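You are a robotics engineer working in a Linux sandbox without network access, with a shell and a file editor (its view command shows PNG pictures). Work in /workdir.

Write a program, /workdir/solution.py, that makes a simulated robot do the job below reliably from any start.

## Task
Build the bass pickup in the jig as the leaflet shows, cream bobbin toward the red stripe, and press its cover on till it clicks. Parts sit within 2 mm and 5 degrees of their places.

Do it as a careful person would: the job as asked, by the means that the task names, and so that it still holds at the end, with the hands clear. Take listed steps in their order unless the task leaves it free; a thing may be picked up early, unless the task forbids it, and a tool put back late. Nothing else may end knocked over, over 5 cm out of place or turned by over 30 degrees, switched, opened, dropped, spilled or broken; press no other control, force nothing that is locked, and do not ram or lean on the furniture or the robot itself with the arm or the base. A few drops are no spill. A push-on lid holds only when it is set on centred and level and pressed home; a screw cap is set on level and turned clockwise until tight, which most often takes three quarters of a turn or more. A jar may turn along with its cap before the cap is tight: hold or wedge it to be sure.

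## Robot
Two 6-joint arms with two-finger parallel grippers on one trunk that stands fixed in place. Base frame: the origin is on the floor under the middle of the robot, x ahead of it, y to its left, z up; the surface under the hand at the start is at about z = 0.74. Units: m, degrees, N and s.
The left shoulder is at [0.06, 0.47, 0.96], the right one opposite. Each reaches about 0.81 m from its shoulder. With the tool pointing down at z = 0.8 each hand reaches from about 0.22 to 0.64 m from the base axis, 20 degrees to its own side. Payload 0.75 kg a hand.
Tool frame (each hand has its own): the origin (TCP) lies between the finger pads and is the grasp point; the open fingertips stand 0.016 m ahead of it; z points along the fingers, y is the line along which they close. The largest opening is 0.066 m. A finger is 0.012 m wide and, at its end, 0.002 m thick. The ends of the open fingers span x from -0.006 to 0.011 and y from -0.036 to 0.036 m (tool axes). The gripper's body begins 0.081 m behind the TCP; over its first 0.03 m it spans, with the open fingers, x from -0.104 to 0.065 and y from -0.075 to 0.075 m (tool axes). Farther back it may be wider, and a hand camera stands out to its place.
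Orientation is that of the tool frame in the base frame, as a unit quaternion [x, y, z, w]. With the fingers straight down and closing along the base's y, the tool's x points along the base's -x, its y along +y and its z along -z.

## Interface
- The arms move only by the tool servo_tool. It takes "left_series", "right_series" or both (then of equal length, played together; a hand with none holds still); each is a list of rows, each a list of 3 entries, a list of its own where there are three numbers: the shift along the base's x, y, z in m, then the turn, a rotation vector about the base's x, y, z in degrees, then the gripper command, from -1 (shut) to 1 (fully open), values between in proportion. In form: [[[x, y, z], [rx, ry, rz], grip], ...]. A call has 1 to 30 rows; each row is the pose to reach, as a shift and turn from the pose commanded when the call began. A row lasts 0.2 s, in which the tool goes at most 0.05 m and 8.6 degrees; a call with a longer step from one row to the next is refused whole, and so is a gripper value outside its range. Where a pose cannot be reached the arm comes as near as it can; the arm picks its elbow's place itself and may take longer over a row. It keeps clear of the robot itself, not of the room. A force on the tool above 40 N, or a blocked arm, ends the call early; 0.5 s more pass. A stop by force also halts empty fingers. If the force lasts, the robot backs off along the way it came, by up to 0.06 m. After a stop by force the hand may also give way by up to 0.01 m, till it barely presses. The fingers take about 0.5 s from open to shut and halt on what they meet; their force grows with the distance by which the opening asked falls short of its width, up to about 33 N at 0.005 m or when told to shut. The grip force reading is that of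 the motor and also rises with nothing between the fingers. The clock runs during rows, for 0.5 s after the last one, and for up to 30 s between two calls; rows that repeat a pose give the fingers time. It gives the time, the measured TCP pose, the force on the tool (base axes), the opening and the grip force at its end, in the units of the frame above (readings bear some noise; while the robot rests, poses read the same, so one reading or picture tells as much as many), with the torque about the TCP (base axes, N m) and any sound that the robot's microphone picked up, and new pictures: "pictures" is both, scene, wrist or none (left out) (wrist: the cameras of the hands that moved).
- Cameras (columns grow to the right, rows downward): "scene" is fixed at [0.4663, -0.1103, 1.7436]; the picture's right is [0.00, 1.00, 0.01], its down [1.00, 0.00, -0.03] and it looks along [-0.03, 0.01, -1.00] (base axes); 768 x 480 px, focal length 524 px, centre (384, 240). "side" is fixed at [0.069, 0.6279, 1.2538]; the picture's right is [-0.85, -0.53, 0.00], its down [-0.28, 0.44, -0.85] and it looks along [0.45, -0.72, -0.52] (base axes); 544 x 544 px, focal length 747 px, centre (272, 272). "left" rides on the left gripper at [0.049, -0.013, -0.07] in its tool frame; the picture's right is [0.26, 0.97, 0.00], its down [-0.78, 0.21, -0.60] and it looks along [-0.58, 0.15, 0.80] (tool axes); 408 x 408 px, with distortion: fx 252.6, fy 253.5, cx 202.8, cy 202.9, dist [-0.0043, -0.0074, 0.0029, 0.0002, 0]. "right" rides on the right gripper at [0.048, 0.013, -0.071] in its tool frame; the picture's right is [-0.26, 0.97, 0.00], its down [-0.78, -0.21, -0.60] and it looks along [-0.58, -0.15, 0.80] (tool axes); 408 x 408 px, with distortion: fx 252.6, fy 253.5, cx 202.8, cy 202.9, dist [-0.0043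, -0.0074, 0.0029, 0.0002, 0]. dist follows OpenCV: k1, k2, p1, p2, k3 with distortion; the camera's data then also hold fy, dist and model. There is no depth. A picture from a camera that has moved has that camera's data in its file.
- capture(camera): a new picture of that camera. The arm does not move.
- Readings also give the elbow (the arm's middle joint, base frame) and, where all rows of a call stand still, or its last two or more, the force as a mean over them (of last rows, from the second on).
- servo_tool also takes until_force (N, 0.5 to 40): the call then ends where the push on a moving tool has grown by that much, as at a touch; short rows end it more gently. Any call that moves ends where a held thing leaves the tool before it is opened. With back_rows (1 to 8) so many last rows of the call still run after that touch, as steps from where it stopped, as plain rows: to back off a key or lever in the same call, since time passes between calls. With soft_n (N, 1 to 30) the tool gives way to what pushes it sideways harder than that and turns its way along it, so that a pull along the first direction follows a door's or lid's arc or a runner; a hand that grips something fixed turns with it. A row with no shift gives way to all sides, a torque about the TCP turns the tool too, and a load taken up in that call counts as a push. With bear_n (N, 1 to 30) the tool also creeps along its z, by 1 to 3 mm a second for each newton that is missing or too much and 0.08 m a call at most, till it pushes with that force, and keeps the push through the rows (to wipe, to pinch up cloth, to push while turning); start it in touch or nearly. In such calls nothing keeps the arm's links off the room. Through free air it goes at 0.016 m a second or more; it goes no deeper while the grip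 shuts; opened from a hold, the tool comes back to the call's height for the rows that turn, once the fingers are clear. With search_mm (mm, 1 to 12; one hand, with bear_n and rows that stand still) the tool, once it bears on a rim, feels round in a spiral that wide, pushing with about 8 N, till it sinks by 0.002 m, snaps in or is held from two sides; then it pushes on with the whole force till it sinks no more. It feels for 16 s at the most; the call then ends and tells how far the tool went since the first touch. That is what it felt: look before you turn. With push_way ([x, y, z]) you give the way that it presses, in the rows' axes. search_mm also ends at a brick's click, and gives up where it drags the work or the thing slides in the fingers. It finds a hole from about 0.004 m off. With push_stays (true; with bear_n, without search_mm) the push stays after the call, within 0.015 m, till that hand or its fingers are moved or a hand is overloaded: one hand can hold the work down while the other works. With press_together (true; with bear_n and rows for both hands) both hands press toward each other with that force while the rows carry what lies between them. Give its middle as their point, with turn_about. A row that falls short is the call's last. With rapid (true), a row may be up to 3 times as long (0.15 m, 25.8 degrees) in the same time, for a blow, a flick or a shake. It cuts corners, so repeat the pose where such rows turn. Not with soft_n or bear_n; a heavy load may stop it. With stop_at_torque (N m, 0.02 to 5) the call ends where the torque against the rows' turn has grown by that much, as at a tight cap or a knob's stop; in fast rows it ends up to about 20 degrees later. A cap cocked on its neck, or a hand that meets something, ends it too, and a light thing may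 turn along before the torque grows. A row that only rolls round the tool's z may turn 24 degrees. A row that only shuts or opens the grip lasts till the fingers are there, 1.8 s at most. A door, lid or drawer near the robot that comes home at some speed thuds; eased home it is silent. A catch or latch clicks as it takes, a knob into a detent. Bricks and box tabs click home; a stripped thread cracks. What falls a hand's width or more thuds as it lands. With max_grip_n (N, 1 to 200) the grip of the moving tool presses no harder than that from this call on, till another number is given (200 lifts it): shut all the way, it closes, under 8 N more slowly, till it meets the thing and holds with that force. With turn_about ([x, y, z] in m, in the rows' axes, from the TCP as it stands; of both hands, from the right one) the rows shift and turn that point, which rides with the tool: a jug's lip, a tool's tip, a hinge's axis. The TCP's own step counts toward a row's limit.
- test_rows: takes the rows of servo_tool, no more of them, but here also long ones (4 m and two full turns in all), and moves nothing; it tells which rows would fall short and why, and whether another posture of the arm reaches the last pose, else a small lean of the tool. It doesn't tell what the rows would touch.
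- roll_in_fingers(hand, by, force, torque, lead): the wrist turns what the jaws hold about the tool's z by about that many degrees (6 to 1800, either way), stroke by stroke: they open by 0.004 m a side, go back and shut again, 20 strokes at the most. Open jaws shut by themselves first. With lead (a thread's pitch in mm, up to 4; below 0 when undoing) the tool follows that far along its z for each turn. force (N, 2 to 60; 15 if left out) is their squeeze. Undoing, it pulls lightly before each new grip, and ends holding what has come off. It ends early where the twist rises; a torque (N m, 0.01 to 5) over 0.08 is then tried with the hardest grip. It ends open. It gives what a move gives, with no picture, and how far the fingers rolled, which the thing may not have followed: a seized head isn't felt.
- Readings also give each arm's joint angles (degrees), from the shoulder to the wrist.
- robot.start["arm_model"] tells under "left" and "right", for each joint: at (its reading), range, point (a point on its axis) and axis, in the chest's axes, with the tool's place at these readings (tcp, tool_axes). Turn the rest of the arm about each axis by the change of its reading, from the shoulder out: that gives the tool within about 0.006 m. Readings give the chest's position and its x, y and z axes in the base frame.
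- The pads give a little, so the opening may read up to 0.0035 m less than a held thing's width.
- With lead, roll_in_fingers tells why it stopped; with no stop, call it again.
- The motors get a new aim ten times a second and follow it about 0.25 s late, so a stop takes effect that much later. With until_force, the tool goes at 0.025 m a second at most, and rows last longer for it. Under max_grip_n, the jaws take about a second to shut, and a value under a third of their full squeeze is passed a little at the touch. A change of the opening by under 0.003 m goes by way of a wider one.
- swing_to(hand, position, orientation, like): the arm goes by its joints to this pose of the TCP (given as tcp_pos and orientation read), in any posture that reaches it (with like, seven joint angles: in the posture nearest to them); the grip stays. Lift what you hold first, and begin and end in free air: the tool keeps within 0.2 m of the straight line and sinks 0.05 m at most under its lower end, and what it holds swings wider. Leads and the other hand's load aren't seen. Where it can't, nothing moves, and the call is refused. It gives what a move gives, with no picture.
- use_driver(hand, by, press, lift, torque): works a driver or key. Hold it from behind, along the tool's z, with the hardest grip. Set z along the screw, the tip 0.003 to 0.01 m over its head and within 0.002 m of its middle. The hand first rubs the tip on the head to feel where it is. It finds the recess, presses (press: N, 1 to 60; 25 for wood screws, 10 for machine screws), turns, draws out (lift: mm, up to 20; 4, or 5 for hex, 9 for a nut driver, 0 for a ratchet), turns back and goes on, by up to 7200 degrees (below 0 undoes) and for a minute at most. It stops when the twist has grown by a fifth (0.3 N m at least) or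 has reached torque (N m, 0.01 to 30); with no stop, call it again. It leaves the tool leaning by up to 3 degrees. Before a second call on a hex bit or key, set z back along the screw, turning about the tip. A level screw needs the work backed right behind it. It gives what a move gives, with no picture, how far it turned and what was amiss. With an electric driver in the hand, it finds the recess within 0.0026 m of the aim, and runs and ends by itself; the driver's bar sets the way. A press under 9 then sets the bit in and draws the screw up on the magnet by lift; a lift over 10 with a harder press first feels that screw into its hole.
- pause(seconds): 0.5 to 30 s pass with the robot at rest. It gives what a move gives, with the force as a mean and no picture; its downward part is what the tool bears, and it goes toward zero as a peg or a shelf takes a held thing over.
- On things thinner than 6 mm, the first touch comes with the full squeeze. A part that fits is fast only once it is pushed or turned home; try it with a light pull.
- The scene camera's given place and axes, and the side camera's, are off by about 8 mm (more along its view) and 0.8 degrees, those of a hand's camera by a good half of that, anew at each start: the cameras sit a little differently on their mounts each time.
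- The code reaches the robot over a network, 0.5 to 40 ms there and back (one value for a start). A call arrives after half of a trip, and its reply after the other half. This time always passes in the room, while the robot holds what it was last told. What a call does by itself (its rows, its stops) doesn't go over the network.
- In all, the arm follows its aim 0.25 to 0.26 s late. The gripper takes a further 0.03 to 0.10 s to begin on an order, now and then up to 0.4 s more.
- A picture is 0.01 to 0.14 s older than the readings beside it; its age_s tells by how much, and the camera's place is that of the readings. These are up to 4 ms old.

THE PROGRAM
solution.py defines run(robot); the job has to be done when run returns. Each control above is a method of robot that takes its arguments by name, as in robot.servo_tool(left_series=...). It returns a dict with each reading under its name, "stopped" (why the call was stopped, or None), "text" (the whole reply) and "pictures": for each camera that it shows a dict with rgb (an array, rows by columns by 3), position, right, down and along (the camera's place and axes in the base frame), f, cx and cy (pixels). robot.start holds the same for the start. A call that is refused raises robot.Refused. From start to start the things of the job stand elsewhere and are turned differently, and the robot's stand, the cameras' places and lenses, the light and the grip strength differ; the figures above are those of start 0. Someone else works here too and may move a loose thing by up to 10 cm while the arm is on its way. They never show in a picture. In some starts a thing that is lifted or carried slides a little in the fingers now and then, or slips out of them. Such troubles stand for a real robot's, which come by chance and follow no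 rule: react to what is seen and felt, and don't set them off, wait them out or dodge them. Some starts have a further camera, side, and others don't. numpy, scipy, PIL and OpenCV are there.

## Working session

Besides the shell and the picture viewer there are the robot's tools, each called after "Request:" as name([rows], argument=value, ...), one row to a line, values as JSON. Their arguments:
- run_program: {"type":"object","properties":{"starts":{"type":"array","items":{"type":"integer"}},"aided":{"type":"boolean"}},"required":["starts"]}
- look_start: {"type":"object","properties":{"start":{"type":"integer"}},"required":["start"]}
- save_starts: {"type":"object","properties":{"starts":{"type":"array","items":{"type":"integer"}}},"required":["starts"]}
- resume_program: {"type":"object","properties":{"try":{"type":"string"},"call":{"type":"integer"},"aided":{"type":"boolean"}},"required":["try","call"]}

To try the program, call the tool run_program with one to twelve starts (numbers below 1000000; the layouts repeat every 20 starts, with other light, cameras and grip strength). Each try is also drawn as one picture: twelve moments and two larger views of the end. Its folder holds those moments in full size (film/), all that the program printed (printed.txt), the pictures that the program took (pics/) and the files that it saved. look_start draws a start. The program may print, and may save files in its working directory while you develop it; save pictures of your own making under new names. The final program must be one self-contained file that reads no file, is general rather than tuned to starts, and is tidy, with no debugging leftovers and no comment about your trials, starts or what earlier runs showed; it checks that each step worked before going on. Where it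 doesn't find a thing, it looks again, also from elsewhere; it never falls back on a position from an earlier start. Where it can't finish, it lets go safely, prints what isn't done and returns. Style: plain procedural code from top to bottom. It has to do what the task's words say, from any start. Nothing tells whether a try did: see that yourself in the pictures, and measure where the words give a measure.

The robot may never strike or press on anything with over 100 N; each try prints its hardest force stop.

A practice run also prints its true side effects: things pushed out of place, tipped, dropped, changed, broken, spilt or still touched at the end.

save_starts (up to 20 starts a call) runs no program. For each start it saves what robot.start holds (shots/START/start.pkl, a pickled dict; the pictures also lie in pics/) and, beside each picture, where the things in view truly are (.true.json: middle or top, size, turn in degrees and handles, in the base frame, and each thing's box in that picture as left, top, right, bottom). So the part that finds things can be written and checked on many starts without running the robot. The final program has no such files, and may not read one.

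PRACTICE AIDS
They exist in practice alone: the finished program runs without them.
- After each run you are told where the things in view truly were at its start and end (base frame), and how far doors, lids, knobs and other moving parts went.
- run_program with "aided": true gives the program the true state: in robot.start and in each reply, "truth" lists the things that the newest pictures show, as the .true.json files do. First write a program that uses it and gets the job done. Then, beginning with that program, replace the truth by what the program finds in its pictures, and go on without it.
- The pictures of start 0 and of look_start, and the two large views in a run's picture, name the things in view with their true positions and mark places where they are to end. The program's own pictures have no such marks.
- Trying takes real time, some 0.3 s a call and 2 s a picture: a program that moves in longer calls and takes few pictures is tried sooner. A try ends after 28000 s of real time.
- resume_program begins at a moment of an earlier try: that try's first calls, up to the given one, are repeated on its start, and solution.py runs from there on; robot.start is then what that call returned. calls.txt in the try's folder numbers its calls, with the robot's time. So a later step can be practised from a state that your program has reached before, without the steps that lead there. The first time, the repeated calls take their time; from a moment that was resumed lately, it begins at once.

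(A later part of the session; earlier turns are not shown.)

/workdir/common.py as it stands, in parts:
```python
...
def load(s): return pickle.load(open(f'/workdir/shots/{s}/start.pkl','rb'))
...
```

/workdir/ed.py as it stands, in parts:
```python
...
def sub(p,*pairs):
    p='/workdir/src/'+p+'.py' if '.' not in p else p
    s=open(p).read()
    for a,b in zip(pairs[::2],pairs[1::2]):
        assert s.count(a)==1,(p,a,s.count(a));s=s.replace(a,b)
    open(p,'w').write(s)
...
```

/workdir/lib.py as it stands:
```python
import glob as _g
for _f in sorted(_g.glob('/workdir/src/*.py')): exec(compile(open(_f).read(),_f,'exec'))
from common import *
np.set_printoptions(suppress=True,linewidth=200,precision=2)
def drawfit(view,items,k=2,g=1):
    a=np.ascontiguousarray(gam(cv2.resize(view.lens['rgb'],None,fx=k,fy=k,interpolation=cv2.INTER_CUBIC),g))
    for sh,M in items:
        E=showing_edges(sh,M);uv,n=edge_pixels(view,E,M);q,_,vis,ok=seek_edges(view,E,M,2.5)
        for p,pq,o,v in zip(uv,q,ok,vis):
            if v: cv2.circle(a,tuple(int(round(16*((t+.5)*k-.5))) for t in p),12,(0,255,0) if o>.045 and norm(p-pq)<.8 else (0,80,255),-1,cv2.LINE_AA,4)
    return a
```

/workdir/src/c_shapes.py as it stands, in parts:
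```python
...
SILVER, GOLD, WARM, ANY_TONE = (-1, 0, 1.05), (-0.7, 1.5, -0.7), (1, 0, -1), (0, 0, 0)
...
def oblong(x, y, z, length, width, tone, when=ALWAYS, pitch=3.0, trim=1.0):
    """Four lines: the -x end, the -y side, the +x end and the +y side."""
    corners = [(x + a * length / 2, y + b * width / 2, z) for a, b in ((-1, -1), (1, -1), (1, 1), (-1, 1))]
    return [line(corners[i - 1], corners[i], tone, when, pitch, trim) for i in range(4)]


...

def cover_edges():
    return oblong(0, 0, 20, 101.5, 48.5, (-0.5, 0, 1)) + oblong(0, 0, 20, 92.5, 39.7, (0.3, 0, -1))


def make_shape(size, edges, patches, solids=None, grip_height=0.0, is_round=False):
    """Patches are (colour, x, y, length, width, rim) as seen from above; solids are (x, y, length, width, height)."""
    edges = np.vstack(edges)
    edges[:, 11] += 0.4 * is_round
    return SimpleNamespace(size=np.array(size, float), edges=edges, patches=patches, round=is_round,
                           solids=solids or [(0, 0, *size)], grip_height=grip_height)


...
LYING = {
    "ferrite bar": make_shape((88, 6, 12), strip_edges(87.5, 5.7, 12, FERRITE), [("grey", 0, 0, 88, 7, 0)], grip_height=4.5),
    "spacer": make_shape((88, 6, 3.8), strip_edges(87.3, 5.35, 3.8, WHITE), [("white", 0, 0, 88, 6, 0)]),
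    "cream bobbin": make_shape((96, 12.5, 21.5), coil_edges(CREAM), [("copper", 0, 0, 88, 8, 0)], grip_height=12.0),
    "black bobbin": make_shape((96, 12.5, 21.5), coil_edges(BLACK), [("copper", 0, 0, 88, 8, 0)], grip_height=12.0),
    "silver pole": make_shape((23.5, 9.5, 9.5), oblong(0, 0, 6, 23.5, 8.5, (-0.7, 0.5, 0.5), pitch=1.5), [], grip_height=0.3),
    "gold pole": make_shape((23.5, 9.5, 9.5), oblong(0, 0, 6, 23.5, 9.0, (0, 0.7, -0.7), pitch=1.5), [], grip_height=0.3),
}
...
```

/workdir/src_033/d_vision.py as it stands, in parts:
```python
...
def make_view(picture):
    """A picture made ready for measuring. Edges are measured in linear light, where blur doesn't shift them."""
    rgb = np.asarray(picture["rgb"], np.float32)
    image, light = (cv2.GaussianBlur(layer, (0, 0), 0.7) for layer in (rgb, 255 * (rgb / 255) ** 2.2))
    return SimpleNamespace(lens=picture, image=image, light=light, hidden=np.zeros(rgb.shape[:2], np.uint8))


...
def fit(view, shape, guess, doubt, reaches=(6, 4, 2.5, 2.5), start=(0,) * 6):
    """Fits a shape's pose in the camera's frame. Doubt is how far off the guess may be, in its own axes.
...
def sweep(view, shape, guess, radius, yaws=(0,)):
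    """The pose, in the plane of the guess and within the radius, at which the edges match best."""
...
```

```bash
cd /workdir && cat rg.sh sv.py | head -60; ls runs/041_start102 | head -20; grep -n "MARK cover\|TROUBLE\|DROP" runs/041_start102/log.txt | tail -32 | cut -c1-160
```

```text
# rg.sh RUN START FROM TO [drop-regex]
awk -v a=$3 -v b=$4 '{c=substr($1,2)+0} c>=a && c<=b' runs/$(printf %03d $1)_start$2/log.txt | grep -vE "${5:- st | own|track|MARK}|survey 0|TEXT None [^ ]* joints allow[^h]*the tool[^h]*\$" | sed 's/  */ /g; s/\[ /[/g; s/ \]/]/g; s/^\[\([0-9]*\) t[0-9]*\]/\1/; s/-0\. /0 /g; s/ 0\. / 0 /g' | cut -c1-${W:-130}
# sv.py RUN START 'regex or a-b or n,n' cols scale [crop x0,y0,x1,y1]
from lib import *
import sys,re
def views(run,s,upto=1e9):
    out={}
    cache={}
    for n,tag,lens,pose,hid,items,tr in rlog(run,s,'views.pkl'):
        if n>upto: break
        if id(lens) not in cache: cache[id(lens)]=make_view(lens)
        v=SimpleNamespace(**vars(cache[id(lens)]));v.pose=pose;v.hidden=np.unpackbits(hid)[:v.hidden.size].reshape(v.hidden.shape);v.tag=tag;v.truth,v.joints,v.hand,v.reply=tr
        v.items=[(SimpleNamespace(edges=e.astype(float),size=sz,round=r),M) for e,sz,r,M in items];out[n]=v
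    return out
if __name__=='__main__':
    a=sys.argv[3];V=views(int(sys.argv[1]),sys.argv[2],max(map(int,re.findall(r'[0-9]+',a)),default=1e9));k=float(sys.argv[5])
    if re.fullmatch(r'[\d,-]+',a): ns=[n for p in a.split(',') for n in range(int(p.split('-')[0]),int(p.split('-')[-1])+1) if n in V]
    else: ns=[n for n in V if re.match(a,V[n].tag)]
    x0,y0,x1,y1=[int(k*int(t)) for t in (sys.argv[6] if len(sys.argv)>6 else '0,0,408,408').split(',')]
    ims=[]
    for n in ns:
        v=V[n];im=drawfit(v,v.items,k,.75)
        ims.append((im if im.shape[0]==im.shape[1] else cv2.resize(im,(int(408*k),)*2,interpolation=cv2.INTER_AREA))[y0:y1,x0:x1])
    sheet('a',ims,int(sys.argv[4]),1,[f'{n} {V[n].tag}' for n in ns])
calls.txt
film
film.png
log.txt
pics
printed.txt
solution.py
state1013.pkl
state1037.pkl
state1084.pkl
state1148.pkl
state120.pkl
state1273.pkl
state1470.pkl
state1579.pkl
state160.pkl
state1712.pkl
state1870.pkl
state1994.pkl
state2127.pkl
432:[430 t569] DROP 0.7 11 [499.7   34.83 816.2 ]
433:[430 t569] TROUBLE test drop
666:[715 t926] DROP 0.4 14 [458.97  21.94 812.03]
667:[715 t926] TROUBLE test drop
864:[960 t1240] DROP 0.6 8 [458.77  26.39 806.87]
865:[960 t1240] TROUBLE test drop
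947:[1084 t1418] MARK cover
962:[1106 t1444] DROP 0.8 6 [521.62 -88.92 817.53]
963:[1106 t1444] TROUBLE test drop
978:[1148 t1503] MARK cover
1089:[1259 t1611] TROUBLE the cover doesn't go into its place
1097:[1273 t1635] MARK cover
1238:[1418 t1770] TROUBLE the cover doesn't go into its place
1259:[1470 t1843] MARK cover
1347:[1564 t1949] TROUBLE the cover doesn't go into its place
1355:[1579 t1974] MARK cover
1470:[1698 t2089] TROUBLE the cover doesn't go into its place
1477:[1712 t2113] MARK cover
1580:[1817 t2214] TROUBLE the cover doesn't go into its place
1601:[1870 t2285] MARK cover
1712:[1983 t2396] TROUBLE the cover doesn't go into its place
1717:[1994 t2418] MARK cover
1835:[2114 t2531] TROUBLE the cover doesn't go into its place
1844:[2127 t2545] MARK cover
1946:[2230 t2640] TROUBLE the cover doesn't go into its place
1969:[2284 t2712] MARK cover
2079:[2399 t2835] TROUBLE the cover doesn't go into its place
2087:[2413 t2858] MARK cover
2216:[2545 t2983] TROUBLE the cover doesn't go into its place
2222:[2557 t3005] MARK cover
2347:[2685 t3126] TROUBLE the cover doesn't go into its place
```

```bash
cd /workdir && W=170 ./rg.sh 41 102 1084 1420; rm -f v/a.png
```

```text
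1084 #285 seated gold pole 30/30 [-0.12 -0.06 1.6 0 0 0.]
1084 result 0.13658273418543193 1.6035069185505386 False
1084 plan cover 0.8 right [-5. 0 25. -11. 0 180.] [476. -36. 760. 0 0. 90.] True
1087 #286 locate cover 179/179 [0.07 0.04 -0.17 -0.02 0.02 -0.09]
1099 gripped 47.9 22.8 [0.41 0.79 0.29 0.07 -0.42 0.19]
1102 #287 fresh cover 144/149 [0.11 0 1.29 -0.22 0.19 -0.19]
1102 detour [1 17] -8.0 6.0
1106 DROP 0.8 6 [521.62 -88.92 817.53]
1106 TROUBLE test drop
1148 survey rack0(370,-259,176):0.91 cove-0(570,-100,90):0.62
1148 plan cover 8.3 right [-17. 0 25. -19. 0 179.] [476. -36. 760. 0 0. 90.] True
1152 #300 locate cover 87/158 [0.22 -0.83 -0.24 0 0.03 -0.15]
1154 NEARLEAF 2.0 [570.79 -109.45 753.78] 58.0
1158 gripped 47.9 23.4 [0.01 -1.32 4.58 -0.29 -0.36 0.17]
1158 NEARLEAF 3.2 [569.47 -109.43 760.28] 0
1161 #301 fresh cover 64/122 [0.07 -0.19 -0.71 -0.54 0.3 -0.13]
1164 slide [0.1 -0.01 0.06 0.12 -0.01 -0.02]
1164 #302 hold cover 62/121 [0.1 -0.01 0.06 0.12 -0.01 -0.02]
1175 slide [-0.12 0.04 -0.26 -0.02 -0.19 -0.07]
1175 #304 hold cover 65/123 [-0.12 0.04 -0.26 -0.02 -0.19 -0.07]
1182 wiggle 9.7 [-0.67 -0.23 -18.79 -0.18 0 -0.06]
1187 peck 18.5 9.1 9.2 [-0.85 -0.7 -18.3 -0.36 -0.19 -0.09]
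1193 slide [0.16 -0.04 0.53 0.04 0.78 0.12]
1193 #306 hold cover 62/121 [0.16 -0.04 0.53 0.04 0.78 0.12]
1206 wiggle 9.0 [-0.38 -0.01 -18.87 0.22 0.4 -0.1]
1211 peck 18.5 9.8 9.2 [-1.03 -0.04 -19. 0.06 0.02 -0.06]
1214 slide [-0.34 0.02 -0.08 0.02 0.11 -0.03]
1214 #308 hold cover 65/124 [-0.34 0.02 -0.08 0.02 0.11 -0.03]
1228 wiggle 8.7 [-1.05 -0.45 -18.53 -0.49 0.02 -0.]
1234 peck 18.5 9.8 8.3 [-1.3 -0.73 -18.07 -0.2 -0.36 -0.19]
1242 slide [0.15 -0.12 0.7 -0.45 0.65 0.04]
1242 #310 hold cover 59/120 [0.15 -0.12 0.7 -0.45 0.65 0.04]
1253 wiggle 8.3 [-0.92 -0.41 -19.2 -0.05 -0.01 0.02]
1258 peck 18.5 10.9 8.1 [-2.02 -1.89 -18.91 -0.44 0.21 0.27]
1259 TROUBLE the cover doesn't go into its place
1273 plan cover 1.4 right [-7. 0 25. -19. 0 179.] [476. -36. 760. 0 0. 90.] True
1276 #312 locate cover 133/184 [-0.77 0.54 -1.48 -0.46 0.2 -0.15]
1282 gripped 47.9 23.1 [0.39 -0.42 1.21 -0.31 -0.07 -0.35]
1285 #313 fresh cover 75/148 [0.07 0 1.25 0.4 0.29 0.16]
1291 slide [0.09 -0.07 -0.54 -0.42 0.08 0.19]
1291 #314 hold cover 78/148 [0.09 -0.07 -0.54 -0.42 0.08 0.19]
1300 slide [-0.01 -0.03 -0.04 -0.05 -0.01 -0.]
1300 #316 hold cover 77/147 [-0.01 -0.03 -0.04 -0.05 -0.01 -0.]
1329 wiggle 11.5 [-1.1 -1.35 -18.78 -0.53 -0.31 -0.04]
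1334 peck 18.5 7.3 11.2 [-0.84 -1.38 -18.47 -0.53 -0.11 0.1]
1346 slide [-0.17 -0.06 0.2 -0.31 0.55 0.02]
1346 #318 hold cover 79/149 [-0.17 -0.06 0.2 -0.31 0.55 0.02]
1362 wiggle 11.4 [-0.01 -1.17 -19.03 -0.1 0.31 0.13]
1367 peck 18.5 7.7 11.1 [-0.35 -0.81 -18.78 0.05 0.18 -0.1]
1371 slide [0 -0.03 0.21 -0.07 0.14 0.03]
1371 #320 hold cover 80/149 [0 -0.03 0.21 -0.07 0.14 0.03]
1384 wiggle 10.9 [-0.38 -0.91 -18.79 -0.63 -0.21 0.1]
1389 peck 18.5 7.9 10.4 [-0.6 -0.92 -18.37 -0.61 -0.15 -0.28]
1398 slide [-0.24 0 0.56 0.01 0.82 0.08]
1398 #322 hold cover 74/147 [-0.24 0 0.56 0.01 0.82 0.08]
1412 wiggle 10.0 [-0.59 -1.21 -18.58 0.01 0.22 -0.06]
1417 peck 18.5 8.6 9.8 [-0.55 -0.97 -18.32 0.13 0.28 0.13]
1418 TROUBLE the cover doesn't go into its place
```

```bash
cd /workdir; rm -f v/a.png; python sv.py 41 102 '286,287,300,301,304,312' 3 1.1
```

```text
(no output)
```

View /workdir/v/a.png

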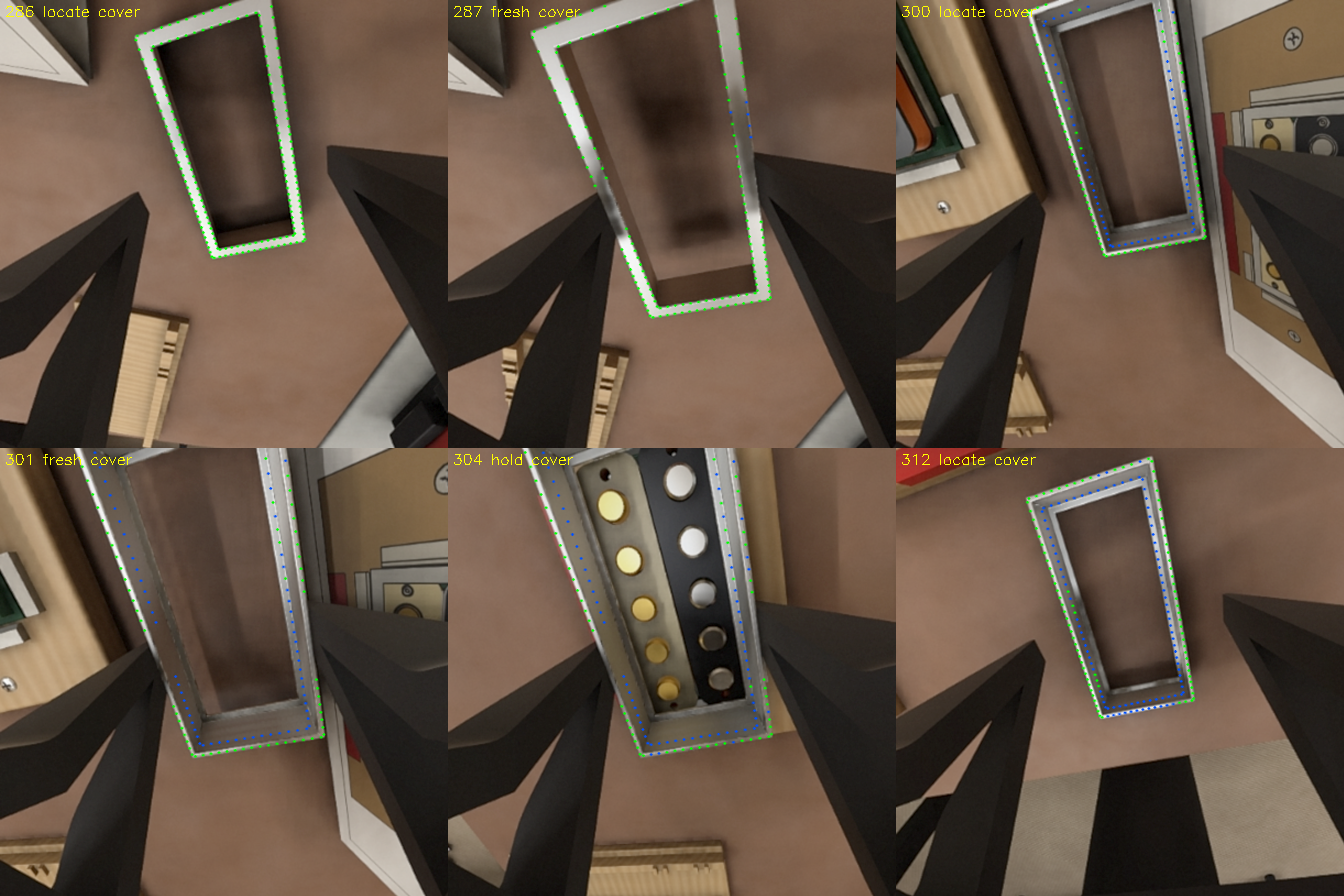

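```bash
cd /workdir && cat t67.py off.py; cat lib.py | head -60
```

```text
from sv import *
import glob,pickle
out=[]
for d in sorted(glob.glob('runs/02[6-9]_start*')+glob.glob('runs/03[035]_start*')):
    if not re.search('L(silv|gold)',open(d+'/log.txt').read()): continue
    run,s=int(d[5:8]),d[14:]
    for n,tag,lens,pose,hid,items,tr in rlog(run,s,'views.pkl'):
        if tag.startswith('locate') and 'pole' in tag and not items[0][2]:
            out.append((run,s,n,tag,lens,pose,hid,items[0][3]))
pickle.dump(out,open('lying.pkl','wb'))
ims=[];labs=[]
for run,s,n,tag,lens,pose,hid,M in out:
    v=make_view(lens);u=(pixels(v,apply(M,(0,0,5)))*2).astype(int);im=np.pad(drawfit(v,[(LYING[tag[7:]],M)],2,1),((100,100),(100,100),(0,0)))
    ims.append(im[u[1]:u[1]+200,u[0]:u[0]+200]);labs.append(f'{run} {s} {n}')
sheet('a',ims,7,1,labs)
from sv import *
import glob as _g
def setup(run,s,fresh=False,call=None,upto=1e9):
    fs=sorted(_g.glob(rdir(run,s)+'/state*.pkl'),key=lambda f:int(f.split('state')[-1][:-4]))
    vars(cell).update(pickle.load(open(fs[0] if call is None else rdir(run,s)+f'/state{call}.pkl','rb')))
    for t in cell.things: t.shape=LYING[t.kind] if t.shape.size[2]!=SHAPES[t.kind].size[2] else SHAPES[t.kind]
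    vars(cell).update(misses=[],troubles=0,chance=np.random.default_rng(0))
    if fresh: vars(cell).update(arms={h:make_arm(h) for h in('left','right')},things=[],built=[],ground=MAP[...,0]<640,sides=(-450,300),leaflet=flat(650,0,TABLE))
    if isinstance(cell.leaflet, tuple): cell.leaflet = flat(cell.leaflet[0], cell.leaflet[2] - 214, TABLE)
    V=views(run,s,upto)
    for v in V.values(): v.arm=cell.arms[v.hand];vars(v.arm).setdefault("joints",v.joints);v.width=v.reply[v.hand+'_width']*1000
    return V
def uniq(V,pat):
    out={}
    for v in V.values():
        if re.match(pat,v.tag): out.setdefault(v.reply['time'] if v.tag not in('fingers','survey','cal') else v.joints.tobytes(),v)
    return list(out.values())
import lib
for k in ('dbg_fit','dbg_survey','dbg_print','dbg_cal','dbg_mark','dbg_spotted','dbg_detour','dbg_glide'): setattr(lib,k,lambda *a:0)
import glob as _g
for _f in sorted(_g.glob('/workdir/src/*.py')): exec(compile(open(_f).read(),_f,'exec'))
from common import *
np.set_printoptions(suppress=True,linewidth=200,precision=2)
def drawfit(view,items,k=2,g=1):
    a=np.ascontiguousarray(gam(cv2.resize(view.lens['rgb'],None,fx=k,fy=k,interpolation=cv2.INTER_CUBIC),g))
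    for sh,M in items:
        E=showing_edges(sh,M);uv,n=edge_pixels(view,E,M);q,_,vis,ok=seek_edges(view,E,M,2.5)
        for p,pq,o,v in zip(uv,q,ok,vis):
            if v: cv2.circle(a,tuple(int(round(16*((t+.5)*k-.5))) for t in p),12,(0,255,0) if o>.045 and norm(p-pq)<.8 else (0,80,255),-1,cv2.LINE_AA,4)
    return a
```

```bash
cd /workdir && cat common.py | head -50; sed -i "s#glob.glob('runs/02\[6-9\]_start\*')+glob.glob('runs/03\[035\]_start\*')#glob.glob('runs/02[6-9]_start*')+glob.glob('runs/03[035]_start*')+glob.glob('runs/04[01]_start*')#" t67.py && sed -i "s/sheet('a',ims,7,1,labs)/print(len(ims));sheet('a',ims,9,0.8,labs)/" t67.py && rm -f v/a.png && time python t67.py
```

```text
import pickle, json, numpy as np, cv2
from PIL import Image
def load(s): return pickle.load(open(f'/workdir/shots/{s}/start.pkl','rb'))
def truth(s): return json.load(open(f'/workdir/shots/{s}/pics/000_scene.true.json'))['things']
def save(n,a): Image.fromarray(np.clip(a,0,255).astype(np.uint8)).save(f'/workdir/v/{n}.png')
def up(a,k,m=cv2.INTER_CUBIC): return cv2.resize(a,None,fx=k,fy=k,interpolation=m)
def proj(c,P):
    d=np.asarray(P,float)-c['position']
    z=d@c['along']; x=d@c['right']/z; y=d@c['down']/z
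    if 'dist' in c:
        k1,k2,p1,p2,k3=c['dist']; r=x*x+y*y; s=1+k1*r+k2*r*r+k3*r**3
        x,y=x*s+2*p1*x*y+p2*(r+2*x*x), y*s+p1*(r+2*y*y)+2*p2*x*y
    return np.stack([c['f']*x+c['cx'],c.get('fy',c['f'])*y+c['cy']],-1)
def rect(c,z,x0=0.25,x1=0.72,y0=-0.52,y1=0.42,res=0.0018):
    xs=np.arange(x1,x0,-res); ys=np.arange(y1,y0,-res)
    X,Y=np.meshgrid(xs,ys,indexing='ij')
    uv=proj(c,np.stack([X,Y,X*0+z],-1)).astype(np.float32)
    return cv2.remap(c['rgb'],uv[...,0]-.5,uv[...,1]-.5,cv2.INTER_CUBIC)
def sheet(name,ims,cols=3,k=1.0,labels=None):
    ims=[up(a,k) if k!=1 else a.copy() for a in ims]
    if labels:
        for a,l in zip(ims,labels): cv2.putText(a,str(l),(4,16),0,.5,(255,255,0),1)
    while len(ims)%cols: ims.append(ims[0]*0)
    save(name,np.vstack([np.hstack(ims[i:i+cols]) for i in range(0,len(ims),cols)]))
def rlog(run,n='log.pkl'):
    import glob
    return pickle.load(open(glob.glob(f'/workdir/runs/{run:03d}_*')[0]+'/'+n,'rb'))
def bytag(run): return {l['tag']:l for l in rlog(run)}
def pic(l): return l['r']['pictures'][l['h']]
def gam(a,g=0.6): return (255*(a/255.)**g).astype(np.uint8)
def plot(name,series,w=1500,h=170):
    out=[]
    for lab,ys in series:
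        a=np.full((h,w,3),255,np.uint8);ys=[np.asarray(y,float) for y in ys];lo=min(np.nanmin(y) for y in ys);hi=max(np.nanmax(y) for y in ys)+1e-9
        for y,col in zip(ys,[(0,0,200),(220,0,0),(0,150,0),(200,140,0),(150,0,150),(0,150,150)]):
            P=np.c_[np.linspace(50,w-5,len(y)),h-8-(y-lo)/(hi-lo)*(h-16)];P=P[np.isfinite(P[:,1])]
            cv2.polylines(a,[(P*16).astype(np.int32)],False,col,1,cv2.LINE_AA,4)
        if lo<0<hi: z=int(h-8+lo/(hi-lo)*(h-16)); a[z,50::3]=150
        for t,y in((f'{hi:.2f}',14),(f'{lo:.2f}',h-6),(lab,h//2)): cv2.putText(a,t,(2,y),0,.42,(0,0,0),1)
        a[-1]=0;out.append(a)
    save(name,np.vstack(out))
def scat(name,items,cols=3,w=500,h=330):
    out=[]
    for lab,sets in items:
        a=np.full((h,w,3),255,np.uint8);X=np.concatenate([s[0] for s in sets]);Y=np.concatenate([s[1] for s in sets])
        x0,x1,y0,y1=X.min(),X.max()+1e-9,Y.min(),Y.max()+1e-9
        fx=lambda x:int(10+(x-x0)/(x1-x0)*(w-20));fy=lambda y:int(h-10-(y-y0)/(y1-y0)*(h-20))
        cv2.line(a,(fx(0),0),(fx(0),h),(200,200,200));cv2.line(a,(0,fy(0)),(w,fy(0)),(200,200,200))
        for (xs,ys),col in zip(sets,[(0,0,200),(220,0,0),(0,150,0),(200,140,0),(150,0,150),(0,150,150)]):
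            for x,y in zip(xs,ys): cv2.circle(a,(fx(x),fy(y)),1,col,-1)
76
real	0m4.902s
user	0m2.957s
sys	0m1.915s
```

View /workdir/v/a.png

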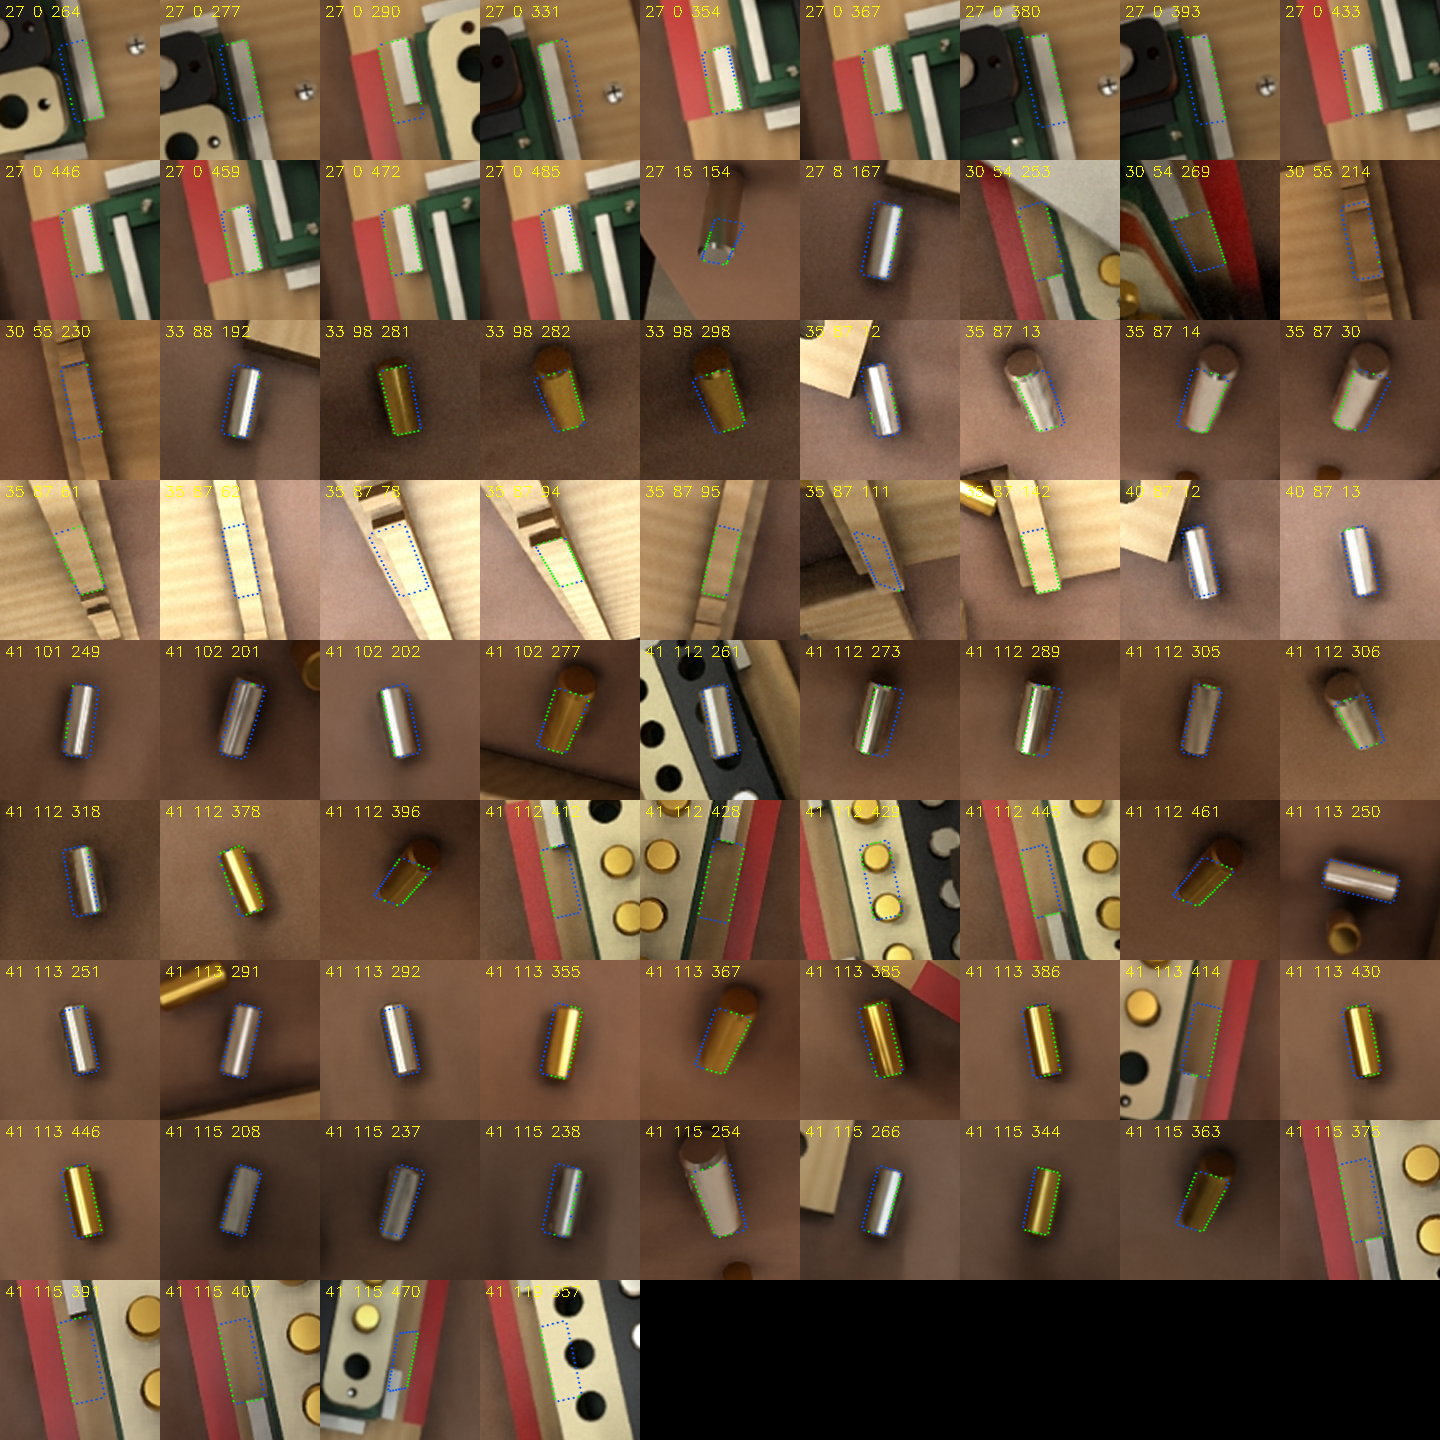

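```bash
cd /workdir && cat > t71.py <<'E'
from sv import *
import pickle
L=pickle.load(open('lying.pkl','rb'))
false={(27,0),(30,54),(30,55),(27,15)}
fn={(35,87):{61,62,78,94,95,111,142},(41,112):{412,428,429,445},(41,113):{414},(41,115):{375,391,407,470},(41,119):{357}}
def model(w,tone,zs=6.4,ze=9,l=22.5):
    return make_shape((23.5,9.5,9.5),oblong(0,0,zs,l,w,tone,pitch=1.5)[1::2]+oblong(0,0,ze,l,w,tone,pitch=1)[::2],[])
C={'silver pole':{'old':LYING['silver pole'],**{f'{n}{w}':model(w,t) for n,t in dict(S=SILVER,O=(-0.7,.5,.5),M=(-1,.6,.6)).items() for w in (6.4,6.9,7.5)}},
   'gold pole':{'old':LYING['gold pole'],**{f'{n}{w}':model(w,t) for n,t in dict(G=GOLD,O=(0,.7,-.7),M=(-.7,1.4,-.5),N=(-1,1.5,-.4)).items() for w in (6.9,7.5,8.2)}}}
for kind,ms in C.items():
    for name,sh in ms.items():
        T=[];F=[];sw=[]
        for run,s,n,tag,lens,pose,hid,M in L:
            if tag[7:]!=kind: continue
            v=make_view(lens);g=sweep(v,sh,M,6,np.linspace(-8,8,5));m=fit(v,sh,g,(3,3,.3,.15,.15,6))
            isf=(run,int(s)) in false or n in fn.get((run,int(s)),())
            (F if isf else T).append(m.share)
            if not isf: sw.append(m.swell)
        print(kind[:4],name,'T',np.sort(T)[:8],np.median(T).round(2),'F',np.sort(F)[::-1][:5],'swell',np.mean(sw).round(2))
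E
python t71.py
```

```text
silv old T [0.21 0.23 0.26 0.3  0.33 0.4  0.42 0.47] 0.51 F [0.86 0.86 0.86 0.86 0.86] swell -0.91
silv S6.4 T [0.29 0.44 0.49 0.51 0.51 0.53 0.56 0.56] 0.67 F [0.82 0.8  0.8  0.8  0.8 ] swell -0.83
silv S6.9 T [0.29 0.44 0.44 0.47 0.47 0.47 0.47 0.53] 0.58 F [0.91 0.8  0.8  0.8  0.8 ] swell -0.89
silv S7.5 T [0.3  0.4  0.45 0.45 0.45 0.45 0.47 0.51] 0.55 F [0.87 0.81 0.79 0.74 0.74] swell -0.92
silv O6.4 T [0.29 0.51 0.51 0.58 0.67 0.67 0.69 0.73] 0.8 F [0.8 0.8 0.8 0.8 0.8] swell -0.56
silv O6.9 T [0.4  0.49 0.53 0.58 0.6  0.6  0.64 0.67] 0.76 F [0.87 0.8  0.8  0.8  0.8 ] swell -0.87
silv O7.5 T [0.32 0.34 0.49 0.55 0.55 0.57 0.6  0.6 ] 0.63 F [0.79 0.79 0.79 0.77 0.74] swell -0.93
silv M6.4 T [0.51 0.51 0.56 0.56 0.58 0.67 0.67 0.69] 0.79 F [0.8 0.8 0.8 0.8 0.8] swell -0.63
silv M6.9 T [0.4  0.49 0.53 0.53 0.56 0.58 0.6  0.64] 0.72 F [0.91 0.8  0.8  0.8  0.8 ] swell -0.87
silv M7.5 T [0.34 0.4  0.49 0.53 0.53 0.55 0.57 0.57] 0.62 F [0.83 0.81 0.79 0.74 0.74] swell -0.95
gold old T [0.4  0.42 0.42 0.44 0.44 0.47 0.47 0.49] 0.49 F [0.64 0.56 0.42 0.42 0.42] swell 0.0
gold G6.9 T [0.47 0.64 0.67 0.67 0.67 0.71 0.71 0.73] 0.73 F [0.44 0.38 0.36 0.36 0.33] swell -0.91
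gold G7.5 T [0.53 0.55 0.55 0.57 0.6  0.62 0.62 0.62] 0.62 F [0.38 0.38 0.36 0.36 0.34] swell -1.04
gold G8.2 T [0.41 0.43 0.43 0.49 0.51 0.51 0.55 0.57] 0.57 F [0.37 0.37 0.37 0.37 0.35] swell -0.69
gold O6.9 T [0.4  0.47 0.49 0.51 0.6  0.6  0.64 0.69] 0.69 F [0.44 0.4  0.4  0.4  0.4 ] swell 0.0
gold O7.5 T [0.43 0.43 0.49 0.51 0.53 0.57 0.57 0.57] 0.57 F [0.49 0.4  0.4  0.4  0.4 ] swell 0.0
gold O8.2 T [0.43 0.47 0.49 0.49 0.53 0.55 0.57 0.59] 0.59 F [0.41 0.41 0.41 0.41 0.41] swell 0.0
gold M6.9 T [0.58 0.62 0.67 0.67 0.67 0.69 0.71 0.71] 0.71 F [0.47 0.42 0.42 0.42 0.4 ] swell -0.95
gold M7.5 T [0.51 0.53 0.57 0.57 0.6  0.62 0.64 0.68] 0.68 F [0.55 0.45 0.4  0.4  0.4 ] swell -1.14
gold M8.2 T [0.39 0.39 0.43 0.45 0.49 0.51 0.53 0.53] 0.53 F [0.61 0.39 0.39 0.39 0.39] swell -0.85
gold N6.9 T [0.44 0.49 0.58 0.6  0.6  0.62 0.64 0.69] 0.69 F [0.51 0.42 0.42 0.38 0.36] swell -0.78
gold N7.5 T [0.34 0.4  0.4  0.55 0.57 0.57 0.6  0.62] 0.62 F [0.53 0.4  0.4  0.38 0.36] swell -1.06
gold N8.2 T [0.35 0.41 0.41 0.43 0.45 0.47 0.47 0.51] 0.51 F [0.39 0.39 0.37 0.37 0.35] swell -0.68
```

```bash
cd /workdir && sed -i "s/for w in (6.4,6.9,7.5)/for w in (5.4,5.8,6.1)/; s/for w in (6.9,7.5,8.2)/for w in (5.6,6.0,6.4)/; s/S=SILVER,//; s/,O=(0,.7,-.7)//; s/,N=(-1,1.5,-.4)//" t71.py && python t71.py && sed -i 's/l=22.5/l=22/' t71.py && python t71.py | grep -E "5.8|6.0"
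```

```text
silv old T [0.21 0.23 0.26 0.3  0.33 0.4  0.42 0.47] 0.51 F [0.86 0.86 0.86 0.86 0.86] swell -0.91
silv O5.4 T [0.6  0.63 0.63 0.65 0.7  0.72 0.72 0.74] 0.79 F [0.81 0.81 0.81 0.81 0.81] swell -0.08
silv O5.8 T [0.47 0.58 0.58 0.58 0.63 0.67 0.7  0.72] 0.83 F [0.81 0.81 0.81 0.81 0.81] swell -0.21
silv O6.1 T [0.47 0.51 0.51 0.58 0.67 0.67 0.69 0.76] 0.83 F [0.8 0.8 0.8 0.8 0.8] swell -0.37
silv M5.4 T [0.63 0.63 0.63 0.65 0.72 0.74 0.74 0.77] 0.79 F [0.81 0.81 0.81 0.81 0.81] swell -0.23
silv M5.8 T [0.33 0.47 0.58 0.58 0.63 0.7  0.72 0.74] 0.79 F [0.81 0.81 0.81 0.81 0.81] swell -0.31
silv M6.1 T [0.49 0.49 0.58 0.6  0.6  0.6  0.69 0.69] 0.82 F [0.8 0.8 0.8 0.8 0.8] swell -0.44
gold old T [0.4  0.42 0.42 0.44 0.44 0.47 0.47 0.49] 0.49 F [0.64 0.56 0.42 0.42 0.42] swell 0.0
gold G5.6 T [0.42 0.63 0.65 0.67 0.72 0.72 0.72 0.77] 0.77 F [0.56 0.4  0.35 0.35 0.35] swell -0.17
gold G6.0 T [0.67 0.69 0.71 0.71 0.76 0.76 0.78 0.78] 0.78 F [0.53 0.38 0.36 0.36 0.33] swell -0.36
gold G6.4 T [0.62 0.69 0.69 0.71 0.73 0.76 0.76 0.76] 0.76 F [0.56 0.38 0.33 0.33 0.33] swell -0.62
gold M5.6 T [0.56 0.67 0.67 0.7  0.7  0.7  0.72 0.74] 0.74 F [0.44 0.37 0.35 0.35 0.35] swell 0.05
gold M6.0 T [0.67 0.69 0.69 0.73 0.73 0.76 0.78 0.78] 0.78 F [0.56 0.4  0.33 0.33 0.33] swell -0.25
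gold M6.4 T [0.62 0.67 0.69 0.71 0.73 0.78 0.8  0.8 ] 0.8 F [0.51 0.42 0.36 0.36 0.33] swell -0.54
silv old T [0.21 0.23 0.26 0.3  0.33 0.4  0.42 0.47] 0.51 F [0.86 0.86 0.86 0.86 0.86] swell -0.91
silv O5.4 T [0.41 0.54 0.66 0.66 0.68 0.71 0.71 0.76] 0.83 F [0.8 0.8 0.8 0.8 0.8] swell -0.04
silv O5.8 T [0.24 0.44 0.49 0.56 0.68 0.68 0.68 0.76] 0.8 F [0.8 0.8 0.8 0.8 0.8] swell -0.2
silv M5.8 T [0.32 0.49 0.49 0.59 0.63 0.68 0.68 0.71] 0.77 F [0.8 0.8 0.8 0.8 0.8] swell -0.25
silv M6.1 T [0.49 0.49 0.56 0.6  0.63 0.65 0.65 0.65] 0.79 F [0.79 0.79 0.79 0.79 0.79] swell -0.4
gold old T [0.4  0.42 0.42 0.44 0.44 0.47 0.47 0.49] 0.49 F [0.64 0.56 0.42 0.42 0.42] swell 0.0
gold G5.6 T [0.46 0.63 0.71 0.73 0.73 0.76 0.76 0.78] 0.78 F [0.46 0.37 0.34 0.34 0.34] swell -0.12
gold G6.0 T [0.65 0.67 0.7  0.74 0.74 0.77 0.77 0.77] 0.77 F [0.53 0.35 0.35 0.33 0.33] swell -0.36
gold M5.6 T [0.49 0.66 0.68 0.71 0.73 0.76 0.78 0.78] 0.78 F [0.49 0.37 0.34 0.34 0.34] swell 0.08
gold M6.0 T [0.65 0.67 0.67 0.72 0.74 0.77 0.77 0.79] 0.79 F [0.56 0.37 0.33 0.33 0.33] swell -0.19
gold M6.4 T [0.63 0.67 0.67 0.72 0.72 0.72 0.72 0.74] 0.74 F [0.56 0.42 0.35 0.35 0.33] swell -0.53
```

```bash
cd /workdir && cat ed.py | head -30; python - <<'E'
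from ed import *
sub('c_shapes.py','''make_shape((23.5, 9.5, 9.5), oblong(0, 0, 6, 23.5, 8.5, (-0.7, 0.5, 0.5), pitch=1.5), [], grip_height=0.3)''','''make_shape((23.5, 9.5, 9.5), gleam_edges(5.45, (-0.7, 0.5, 0.5)), [], grip_height=0.3)''',
'''make_shape((23.5, 9.5, 9.5), oblong(0, 0, 6, 23.5, 9.0, (0, 0.7, -0.7), pitch=1.5), [], grip_height=0.3)''','''make_shape((23.5, 9.5, 9.5), gleam_edges(6.0, GOLD), [], grip_height=0.3)''',
'''def cover_edges():''','''def gleam_edges(width, tone):
    """The bright band along a lying pole, whose flanks mirror the table."""
    return oblong(0, 0, 6.4, 22.5, width, tone, pitch=1.5)[1::2] + oblong(0, 0, 9, 22.5, width, tone, pitch=1)[::2]


def cover_edges():''')
E
cat t70.py; W=200 ./rg.sh 41 101 729 900 " st | own|track|MARK|slide|hold|#" | head -30;  W=200 ./rg.sh 41 115 1400 2000 " st | own|track|slide|hold|#|wiggle" | head -60
```

```text
import re
def sub(p,*pairs):
    p='/workdir/src/'+p+'.py' if '.' not in p else p
    s=open(p).read()
    for a,b in zip(pairs[::2],pairs[1::2]):
        assert s.count(a)==1,(p,a,s.count(a));s=s.replace(a,b)
    open(p,'w').write(s)
def fn(p,text):
    """replace top-level functions by name (each def in text), else append"""
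    p='/workdir/src/'+p+'.py' if '.' not in p else p
    s=open(p).read();last=None
    for part in re.split(r'\n\n\n(?=def )',text.strip('\n')):
        name=re.match(r'def (\w+)',part).group(1);m=re.search(r'^def '+name+r'\(.*?(?=\n\n\n|\n?\Z)',s,re.S|re.M)
        if m: s=s[:m.start()]+part+s[m.end():];last=m.start()+len(part)
        elif last: s=s[:last]+'\n\n\n'+part+s[last:];last+=3+len(part)
        else: s=s.rstrip('\n')+'\n\n\n'+part+'\n\n\n'
    open(p,'w').write(s)
def rm(p,*names):
    p='/workdir/src/'+p+'.py';s=open(p).read()
    for name in names:
        s,n=re.subn(r'^def '+name+r'\(.*?(\n\n\n|\Z)','',s,1,re.S|re.M);assert n,name
    open(p,'w').write(s)
from off import *
import lib,inspect as I
src=open('src/e_survey.py').read();src=src[src.index('def spot_poles'):src.index('def spot_leaflet')].replace('state="loose",','state="loose",tone=cv2.blur(tones,(3,3))[index],a=score,b=share,')
exec(src,vars(lib))
def show(sp):
    for t in sorted(sp,key=lambda t:-t.score)[:N]: print('   ','L' if not t.shape.round else ' ',t.pose[:3,3].round(),np.r_[t.a,t.b],t.tone)
lib.dbg_spotted=show
for run,s,call,a,kind,N in ((35,87,763,15,'silver pole',4),(35,87,816,31,'silver pole',4),(33,98,784,217,'gold pole',7),(33,88,591,0,'silver pole',3)):
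    log=open(rdir(run,s)+'/log.txt').read()
    V=setup(run,s,call=call,upto=a+60 if a else 190)
    vs=[v for n,v in V.items() if n>=a and v.tag=='survey'][:12] if a else uniq(V,'survey')[:22]
    print(run,s,kind);survey([[posed(v) for v in vs]],[kind],anywhere=True) if a else (setattr(cell,'things',[t for t in cell.things if t.state!='built']),globals().update(N=8),survey([[posed(v) for v in vs]],[kind],anywhere=True))
    del V,vs
729 plan silver pole 0.8 right [3. -5. 29. 5. 9. -60.] [489. -24. 760. 0 0 -60.] True
739 gripped 8.200000000000001 25.2 [0.28 0.76 1.62 0.18 -0.18 -0.1]
766 peck 19 12.8 -0.5 [0.51 0.84 -12.3 0.36 -0.27 -0.04]
772 result 0.08837892660694326 0.09741543129650466 False
781 spotted Lsi0(326,-126)0.20 Lsi0(338,-126)0.15 Lsi0(314,-126)0.09 Lsi0(350,-126)0.08 Lsi0(326,-100)0.07 Lsi0(315,-184)0.07 si0(324,-94)0.06 Lsi0(268,-146)0.04 si0(298,-94)0.04
781 survey
781 TROUBLE no loose silver pole is in sight
818 spotted Lsi0(309,-168)0.58 Lsi38(458,-19)0.54 si38(465,-43)0.50 Lsi0(310,-137)0.46 Lsi0(309,-148)0.45 si18(467,21)0.45 Lsi12(401,186)0.44 si38(491,-48)0.43 si38(464,-61)0.42
818 survey rack-0(397,-258,14):0.87 Lsilv-0(309,-168,88):0.58
828 spotted Lsi0(322,-126)0.29 si0(340,-200)0.12 Lsi0(338,-200)0.10 Lsi0(268,-186)0.08 si0(270,-190)0.07 Lsi0(284,-142)0.06 Lsi0(296,-202)0.06 Lsi0(308,-169)0.05 si0(328,-202)0.05
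828 survey
828 TROUBLE no loose silver pole is in sight
866 spotted si38(491,-33)0.61 Lsi0(311,-136)0.51 si38(495,-89)0.51 si0(687,-449)0.51 Lsi0(310,-166)0.50 si38(491,-48)0.48 Lsi0(310,-149)0.47 Lsi38(458,-9)0.45 Lsi0(374,-130)0.45
866 survey rack-0(396,-258,15):0.89 Lsilv-0(311,-136,87):0.51
876 spotted Lsi0(326,-126)0.21 Lsi0(340,-127)0.16 Lsi0(350,-127)0.14 si0(274,-110)0.05 Lsi0(316,-185)0.05 Lsi0(284,-150)0.05 si0(306,-118)0.04 Lsi0(274,-118)0.04 si0(280,-154)0.03
876 survey
876 TROUBLE no loose silver pole is in sight
1409 gripped 8.3 24.8 [0.15 -0.65 0.96 -0.24 0.47 -0.08]
1455 peck 19 12.6 1.4 [-0.43 -0.92 -13.97 -0.64 0.84 -0.24]
1497 peck 19 12.9 -1.1 [2.28 1.73 -11.78 -0.02 -0.13 -0.22]
1498 TROUBLE the gold pole doesn't go into its place
1546 spotted go0(333,6)0.91 go0(357,331)0.88 go0(329,371)0.87 Lgo0(455,161)0.74 Lgo20(442,-11)0.60 Lgo20(441,24)0.57 go40(464,58)0.55 go0(447,160)0.54 Lgo20(442,12)0.52
1546 survey rack0(378,-155,11):0.88 gold-0(333,6,-0):0.91 gold-0(357,331,-0):0.88 gold0(329,371,-0):0.87 Lgold-0(455,161,42):0.74 Lgold20(442,-11,89):0.60
1546 MARK gold pole
1546 plan gold pole 0.8 right [-3. 5. 29. -10. 6. 120.] [462. -25. 761. 0 0. 60.] True
1579 gripped 8.1 23.3 [0.67 1.31 -0.22 0.15 -0.23 0.11]
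1627 peck 19 12.2 -0.3 [1.41 0.98 -11.9 -0.16 -0.02 -0.56]
1633 result 0.1270664525041862 0.5365670287457353 False
1633 MARK gold pole
1633 plan gold pole 1.8 left [0 -9. 28. 16. 16. -89.] [461. -9. 761. 0 0 180.] True
1650 gripped 8.3 24.1 [-0.19 0.22 0.56 0.19 -0.1 0.08]
1685 peck 19 12.0 -0.4 [0.41 -0.85 -11.62 -0.01 -0.45 0.17]
1691 result 0.16527476045975087 0.049823202896230566 False
1691 MARK gold pole
1691 plan gold pole 1.1 left [0 -6. 29. 8. 8. -90.] [461. 9. 759. 0 0 -150.] True
1703 gripped 8.3 23.4 [-1.09 1.54 -0.82 0.08 0.46 0.04]
1724 peck 19 10.4 -3.3 [0.57 -0.85 -7.12 -0.4 -0.41 -0.05]
1730 result 0.042022125417764115 0.735660901327324 False
1743 spotted Lgo0(457,161)0.72 go0(456,169)0.41 go0(451,157)0.40 Lgo0(445,157)0.24 Lgo0(463,171)0.23 Lgo0(480,198)0.00 go0(462,114)0.00
1743 survey Lgold20(442,-11,89):0.60 Lgold-0(457,161,40):0.72
1743 MARK gold pole
1743 plan gold pole 3.1 left [-13. 0 14. -59. 0 170.] [329. 5. 751. -52. 68. 62.] True
1754 gripped 8.3 24.0 [0.76 1.4 -0.91 0.15 -0.31 0.11]
1765 MARK gold pole
1765 plan gold pole 0.5 left [-2. 6. 29. -9. 7. 105.] [461. 26. 760. 0 0 -15.] True
1784 gripped 0.0 18.5 [-0.56 -0.32 0.89 0.03 0 0.01]
1787 TROUBLE the fingers didn't close on the gold pole as they should
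1788 MARK gold pole
1788 plan gold pole 0.5 left [-2. 6. 29. -9. 7. 105.] [461. 26. 760. 0 0 -15.] True
1802 gripped 0.0 11.6 [-0.61 -0.33 0.58 -0.13 0.14 -0.13]
1805 TROUBLE the fingers didn't close on the gold pole as they should
1806 MARK gold pole
1806 plan gold pole 0.7 left [5. 3. 29. -3. 10. 30.] [461. 26. 760. 0 0 60.] True
1829 gripped 0.0 25.0 [-0.15 0.72 0.21 0.05 -0.01 -0.07]
1832 TROUBLE the fingers didn't close on the gold pole as they should
1875 spotted Lgo40(474,-21)0.70 Lgo0(328,10)0.64 go0(333,5)0.61 Lgo18(442,-10)0.61 Lgo18(441,29)0.60 Lgo18(442,6)0.52 go40(472,-36)0.52 go40(473,-24)0.47 go12(344,285)0.44
1875 survey rack0(379,-155,11):0.89 Lgold0(328,10,76):0.64 Lgold18(442,-10,89):0.61
1885 spotted Lgo0(327,7)0.72 go0(325,10)0.37 go0(322,-2)0.33 Lgo0(330,18)0.27 Lgo0(330,-7)0.24 Lgo0(339,10)0.15
1885 survey Lgold18(442,-10,89):0.61 Lgold-0(327,7,76):0.72
1885 MARK gold pole
1885 plan gold pole 8.3 left [8. 0 18. 65. 0 168.] [330. -25. 751. -62. -62. -74.] True
1895 gripped 8.3 24.2 [0.14 0.66 -0.19 0.24 -0.38 -0.08]
1909 MARK gold pole
1909 plan gold pole 0.7 left [-6. 2. 29. -14. 2. 164.] [461. 26. 760. 0 0 -75.] True
1924 gripped 8.3 23.2 [0.03 -0.32 -0.74 0.13 -0.22 -0.09]
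1940 peck 19 10.9 -2.3 [-0.31 -0.56 -8.54 -0.2 -0.26 -0.15]
1946 result 0.17686343463053886 -0.5654642582274024 False
1957 spotted Lgo38(474,-22)0.65 Lgo18(442,-4)0.56 Lgo18(442,22)0.55 go38(473,-16)0.54 Lgo18(442,8)0.52 go38(473,-30)0.52 Lgo18(440,-16)0.44 go18(444,-12)0.41 go18(444,20)0.39
1957 survey Lgold18(442,-4,90):0.56
1957 MARK gold pole
1957 plan gold pole 3.4 right [-13. 0 14. -59. 0 170.] [329. 15. 751. 52. 68. -62.] True
1961 TROUBLE the gold pole isn't where it wasTraceback (most recent call last):
  File "<stdin>", line 2, in <module>
  File "/workdir/ed.py", line 4, in sub
    s=open(p).read()
      ~~~~^^^
FileNotFoundError: [Errno 2] No such file or directory: 'c_shapes.py'
```

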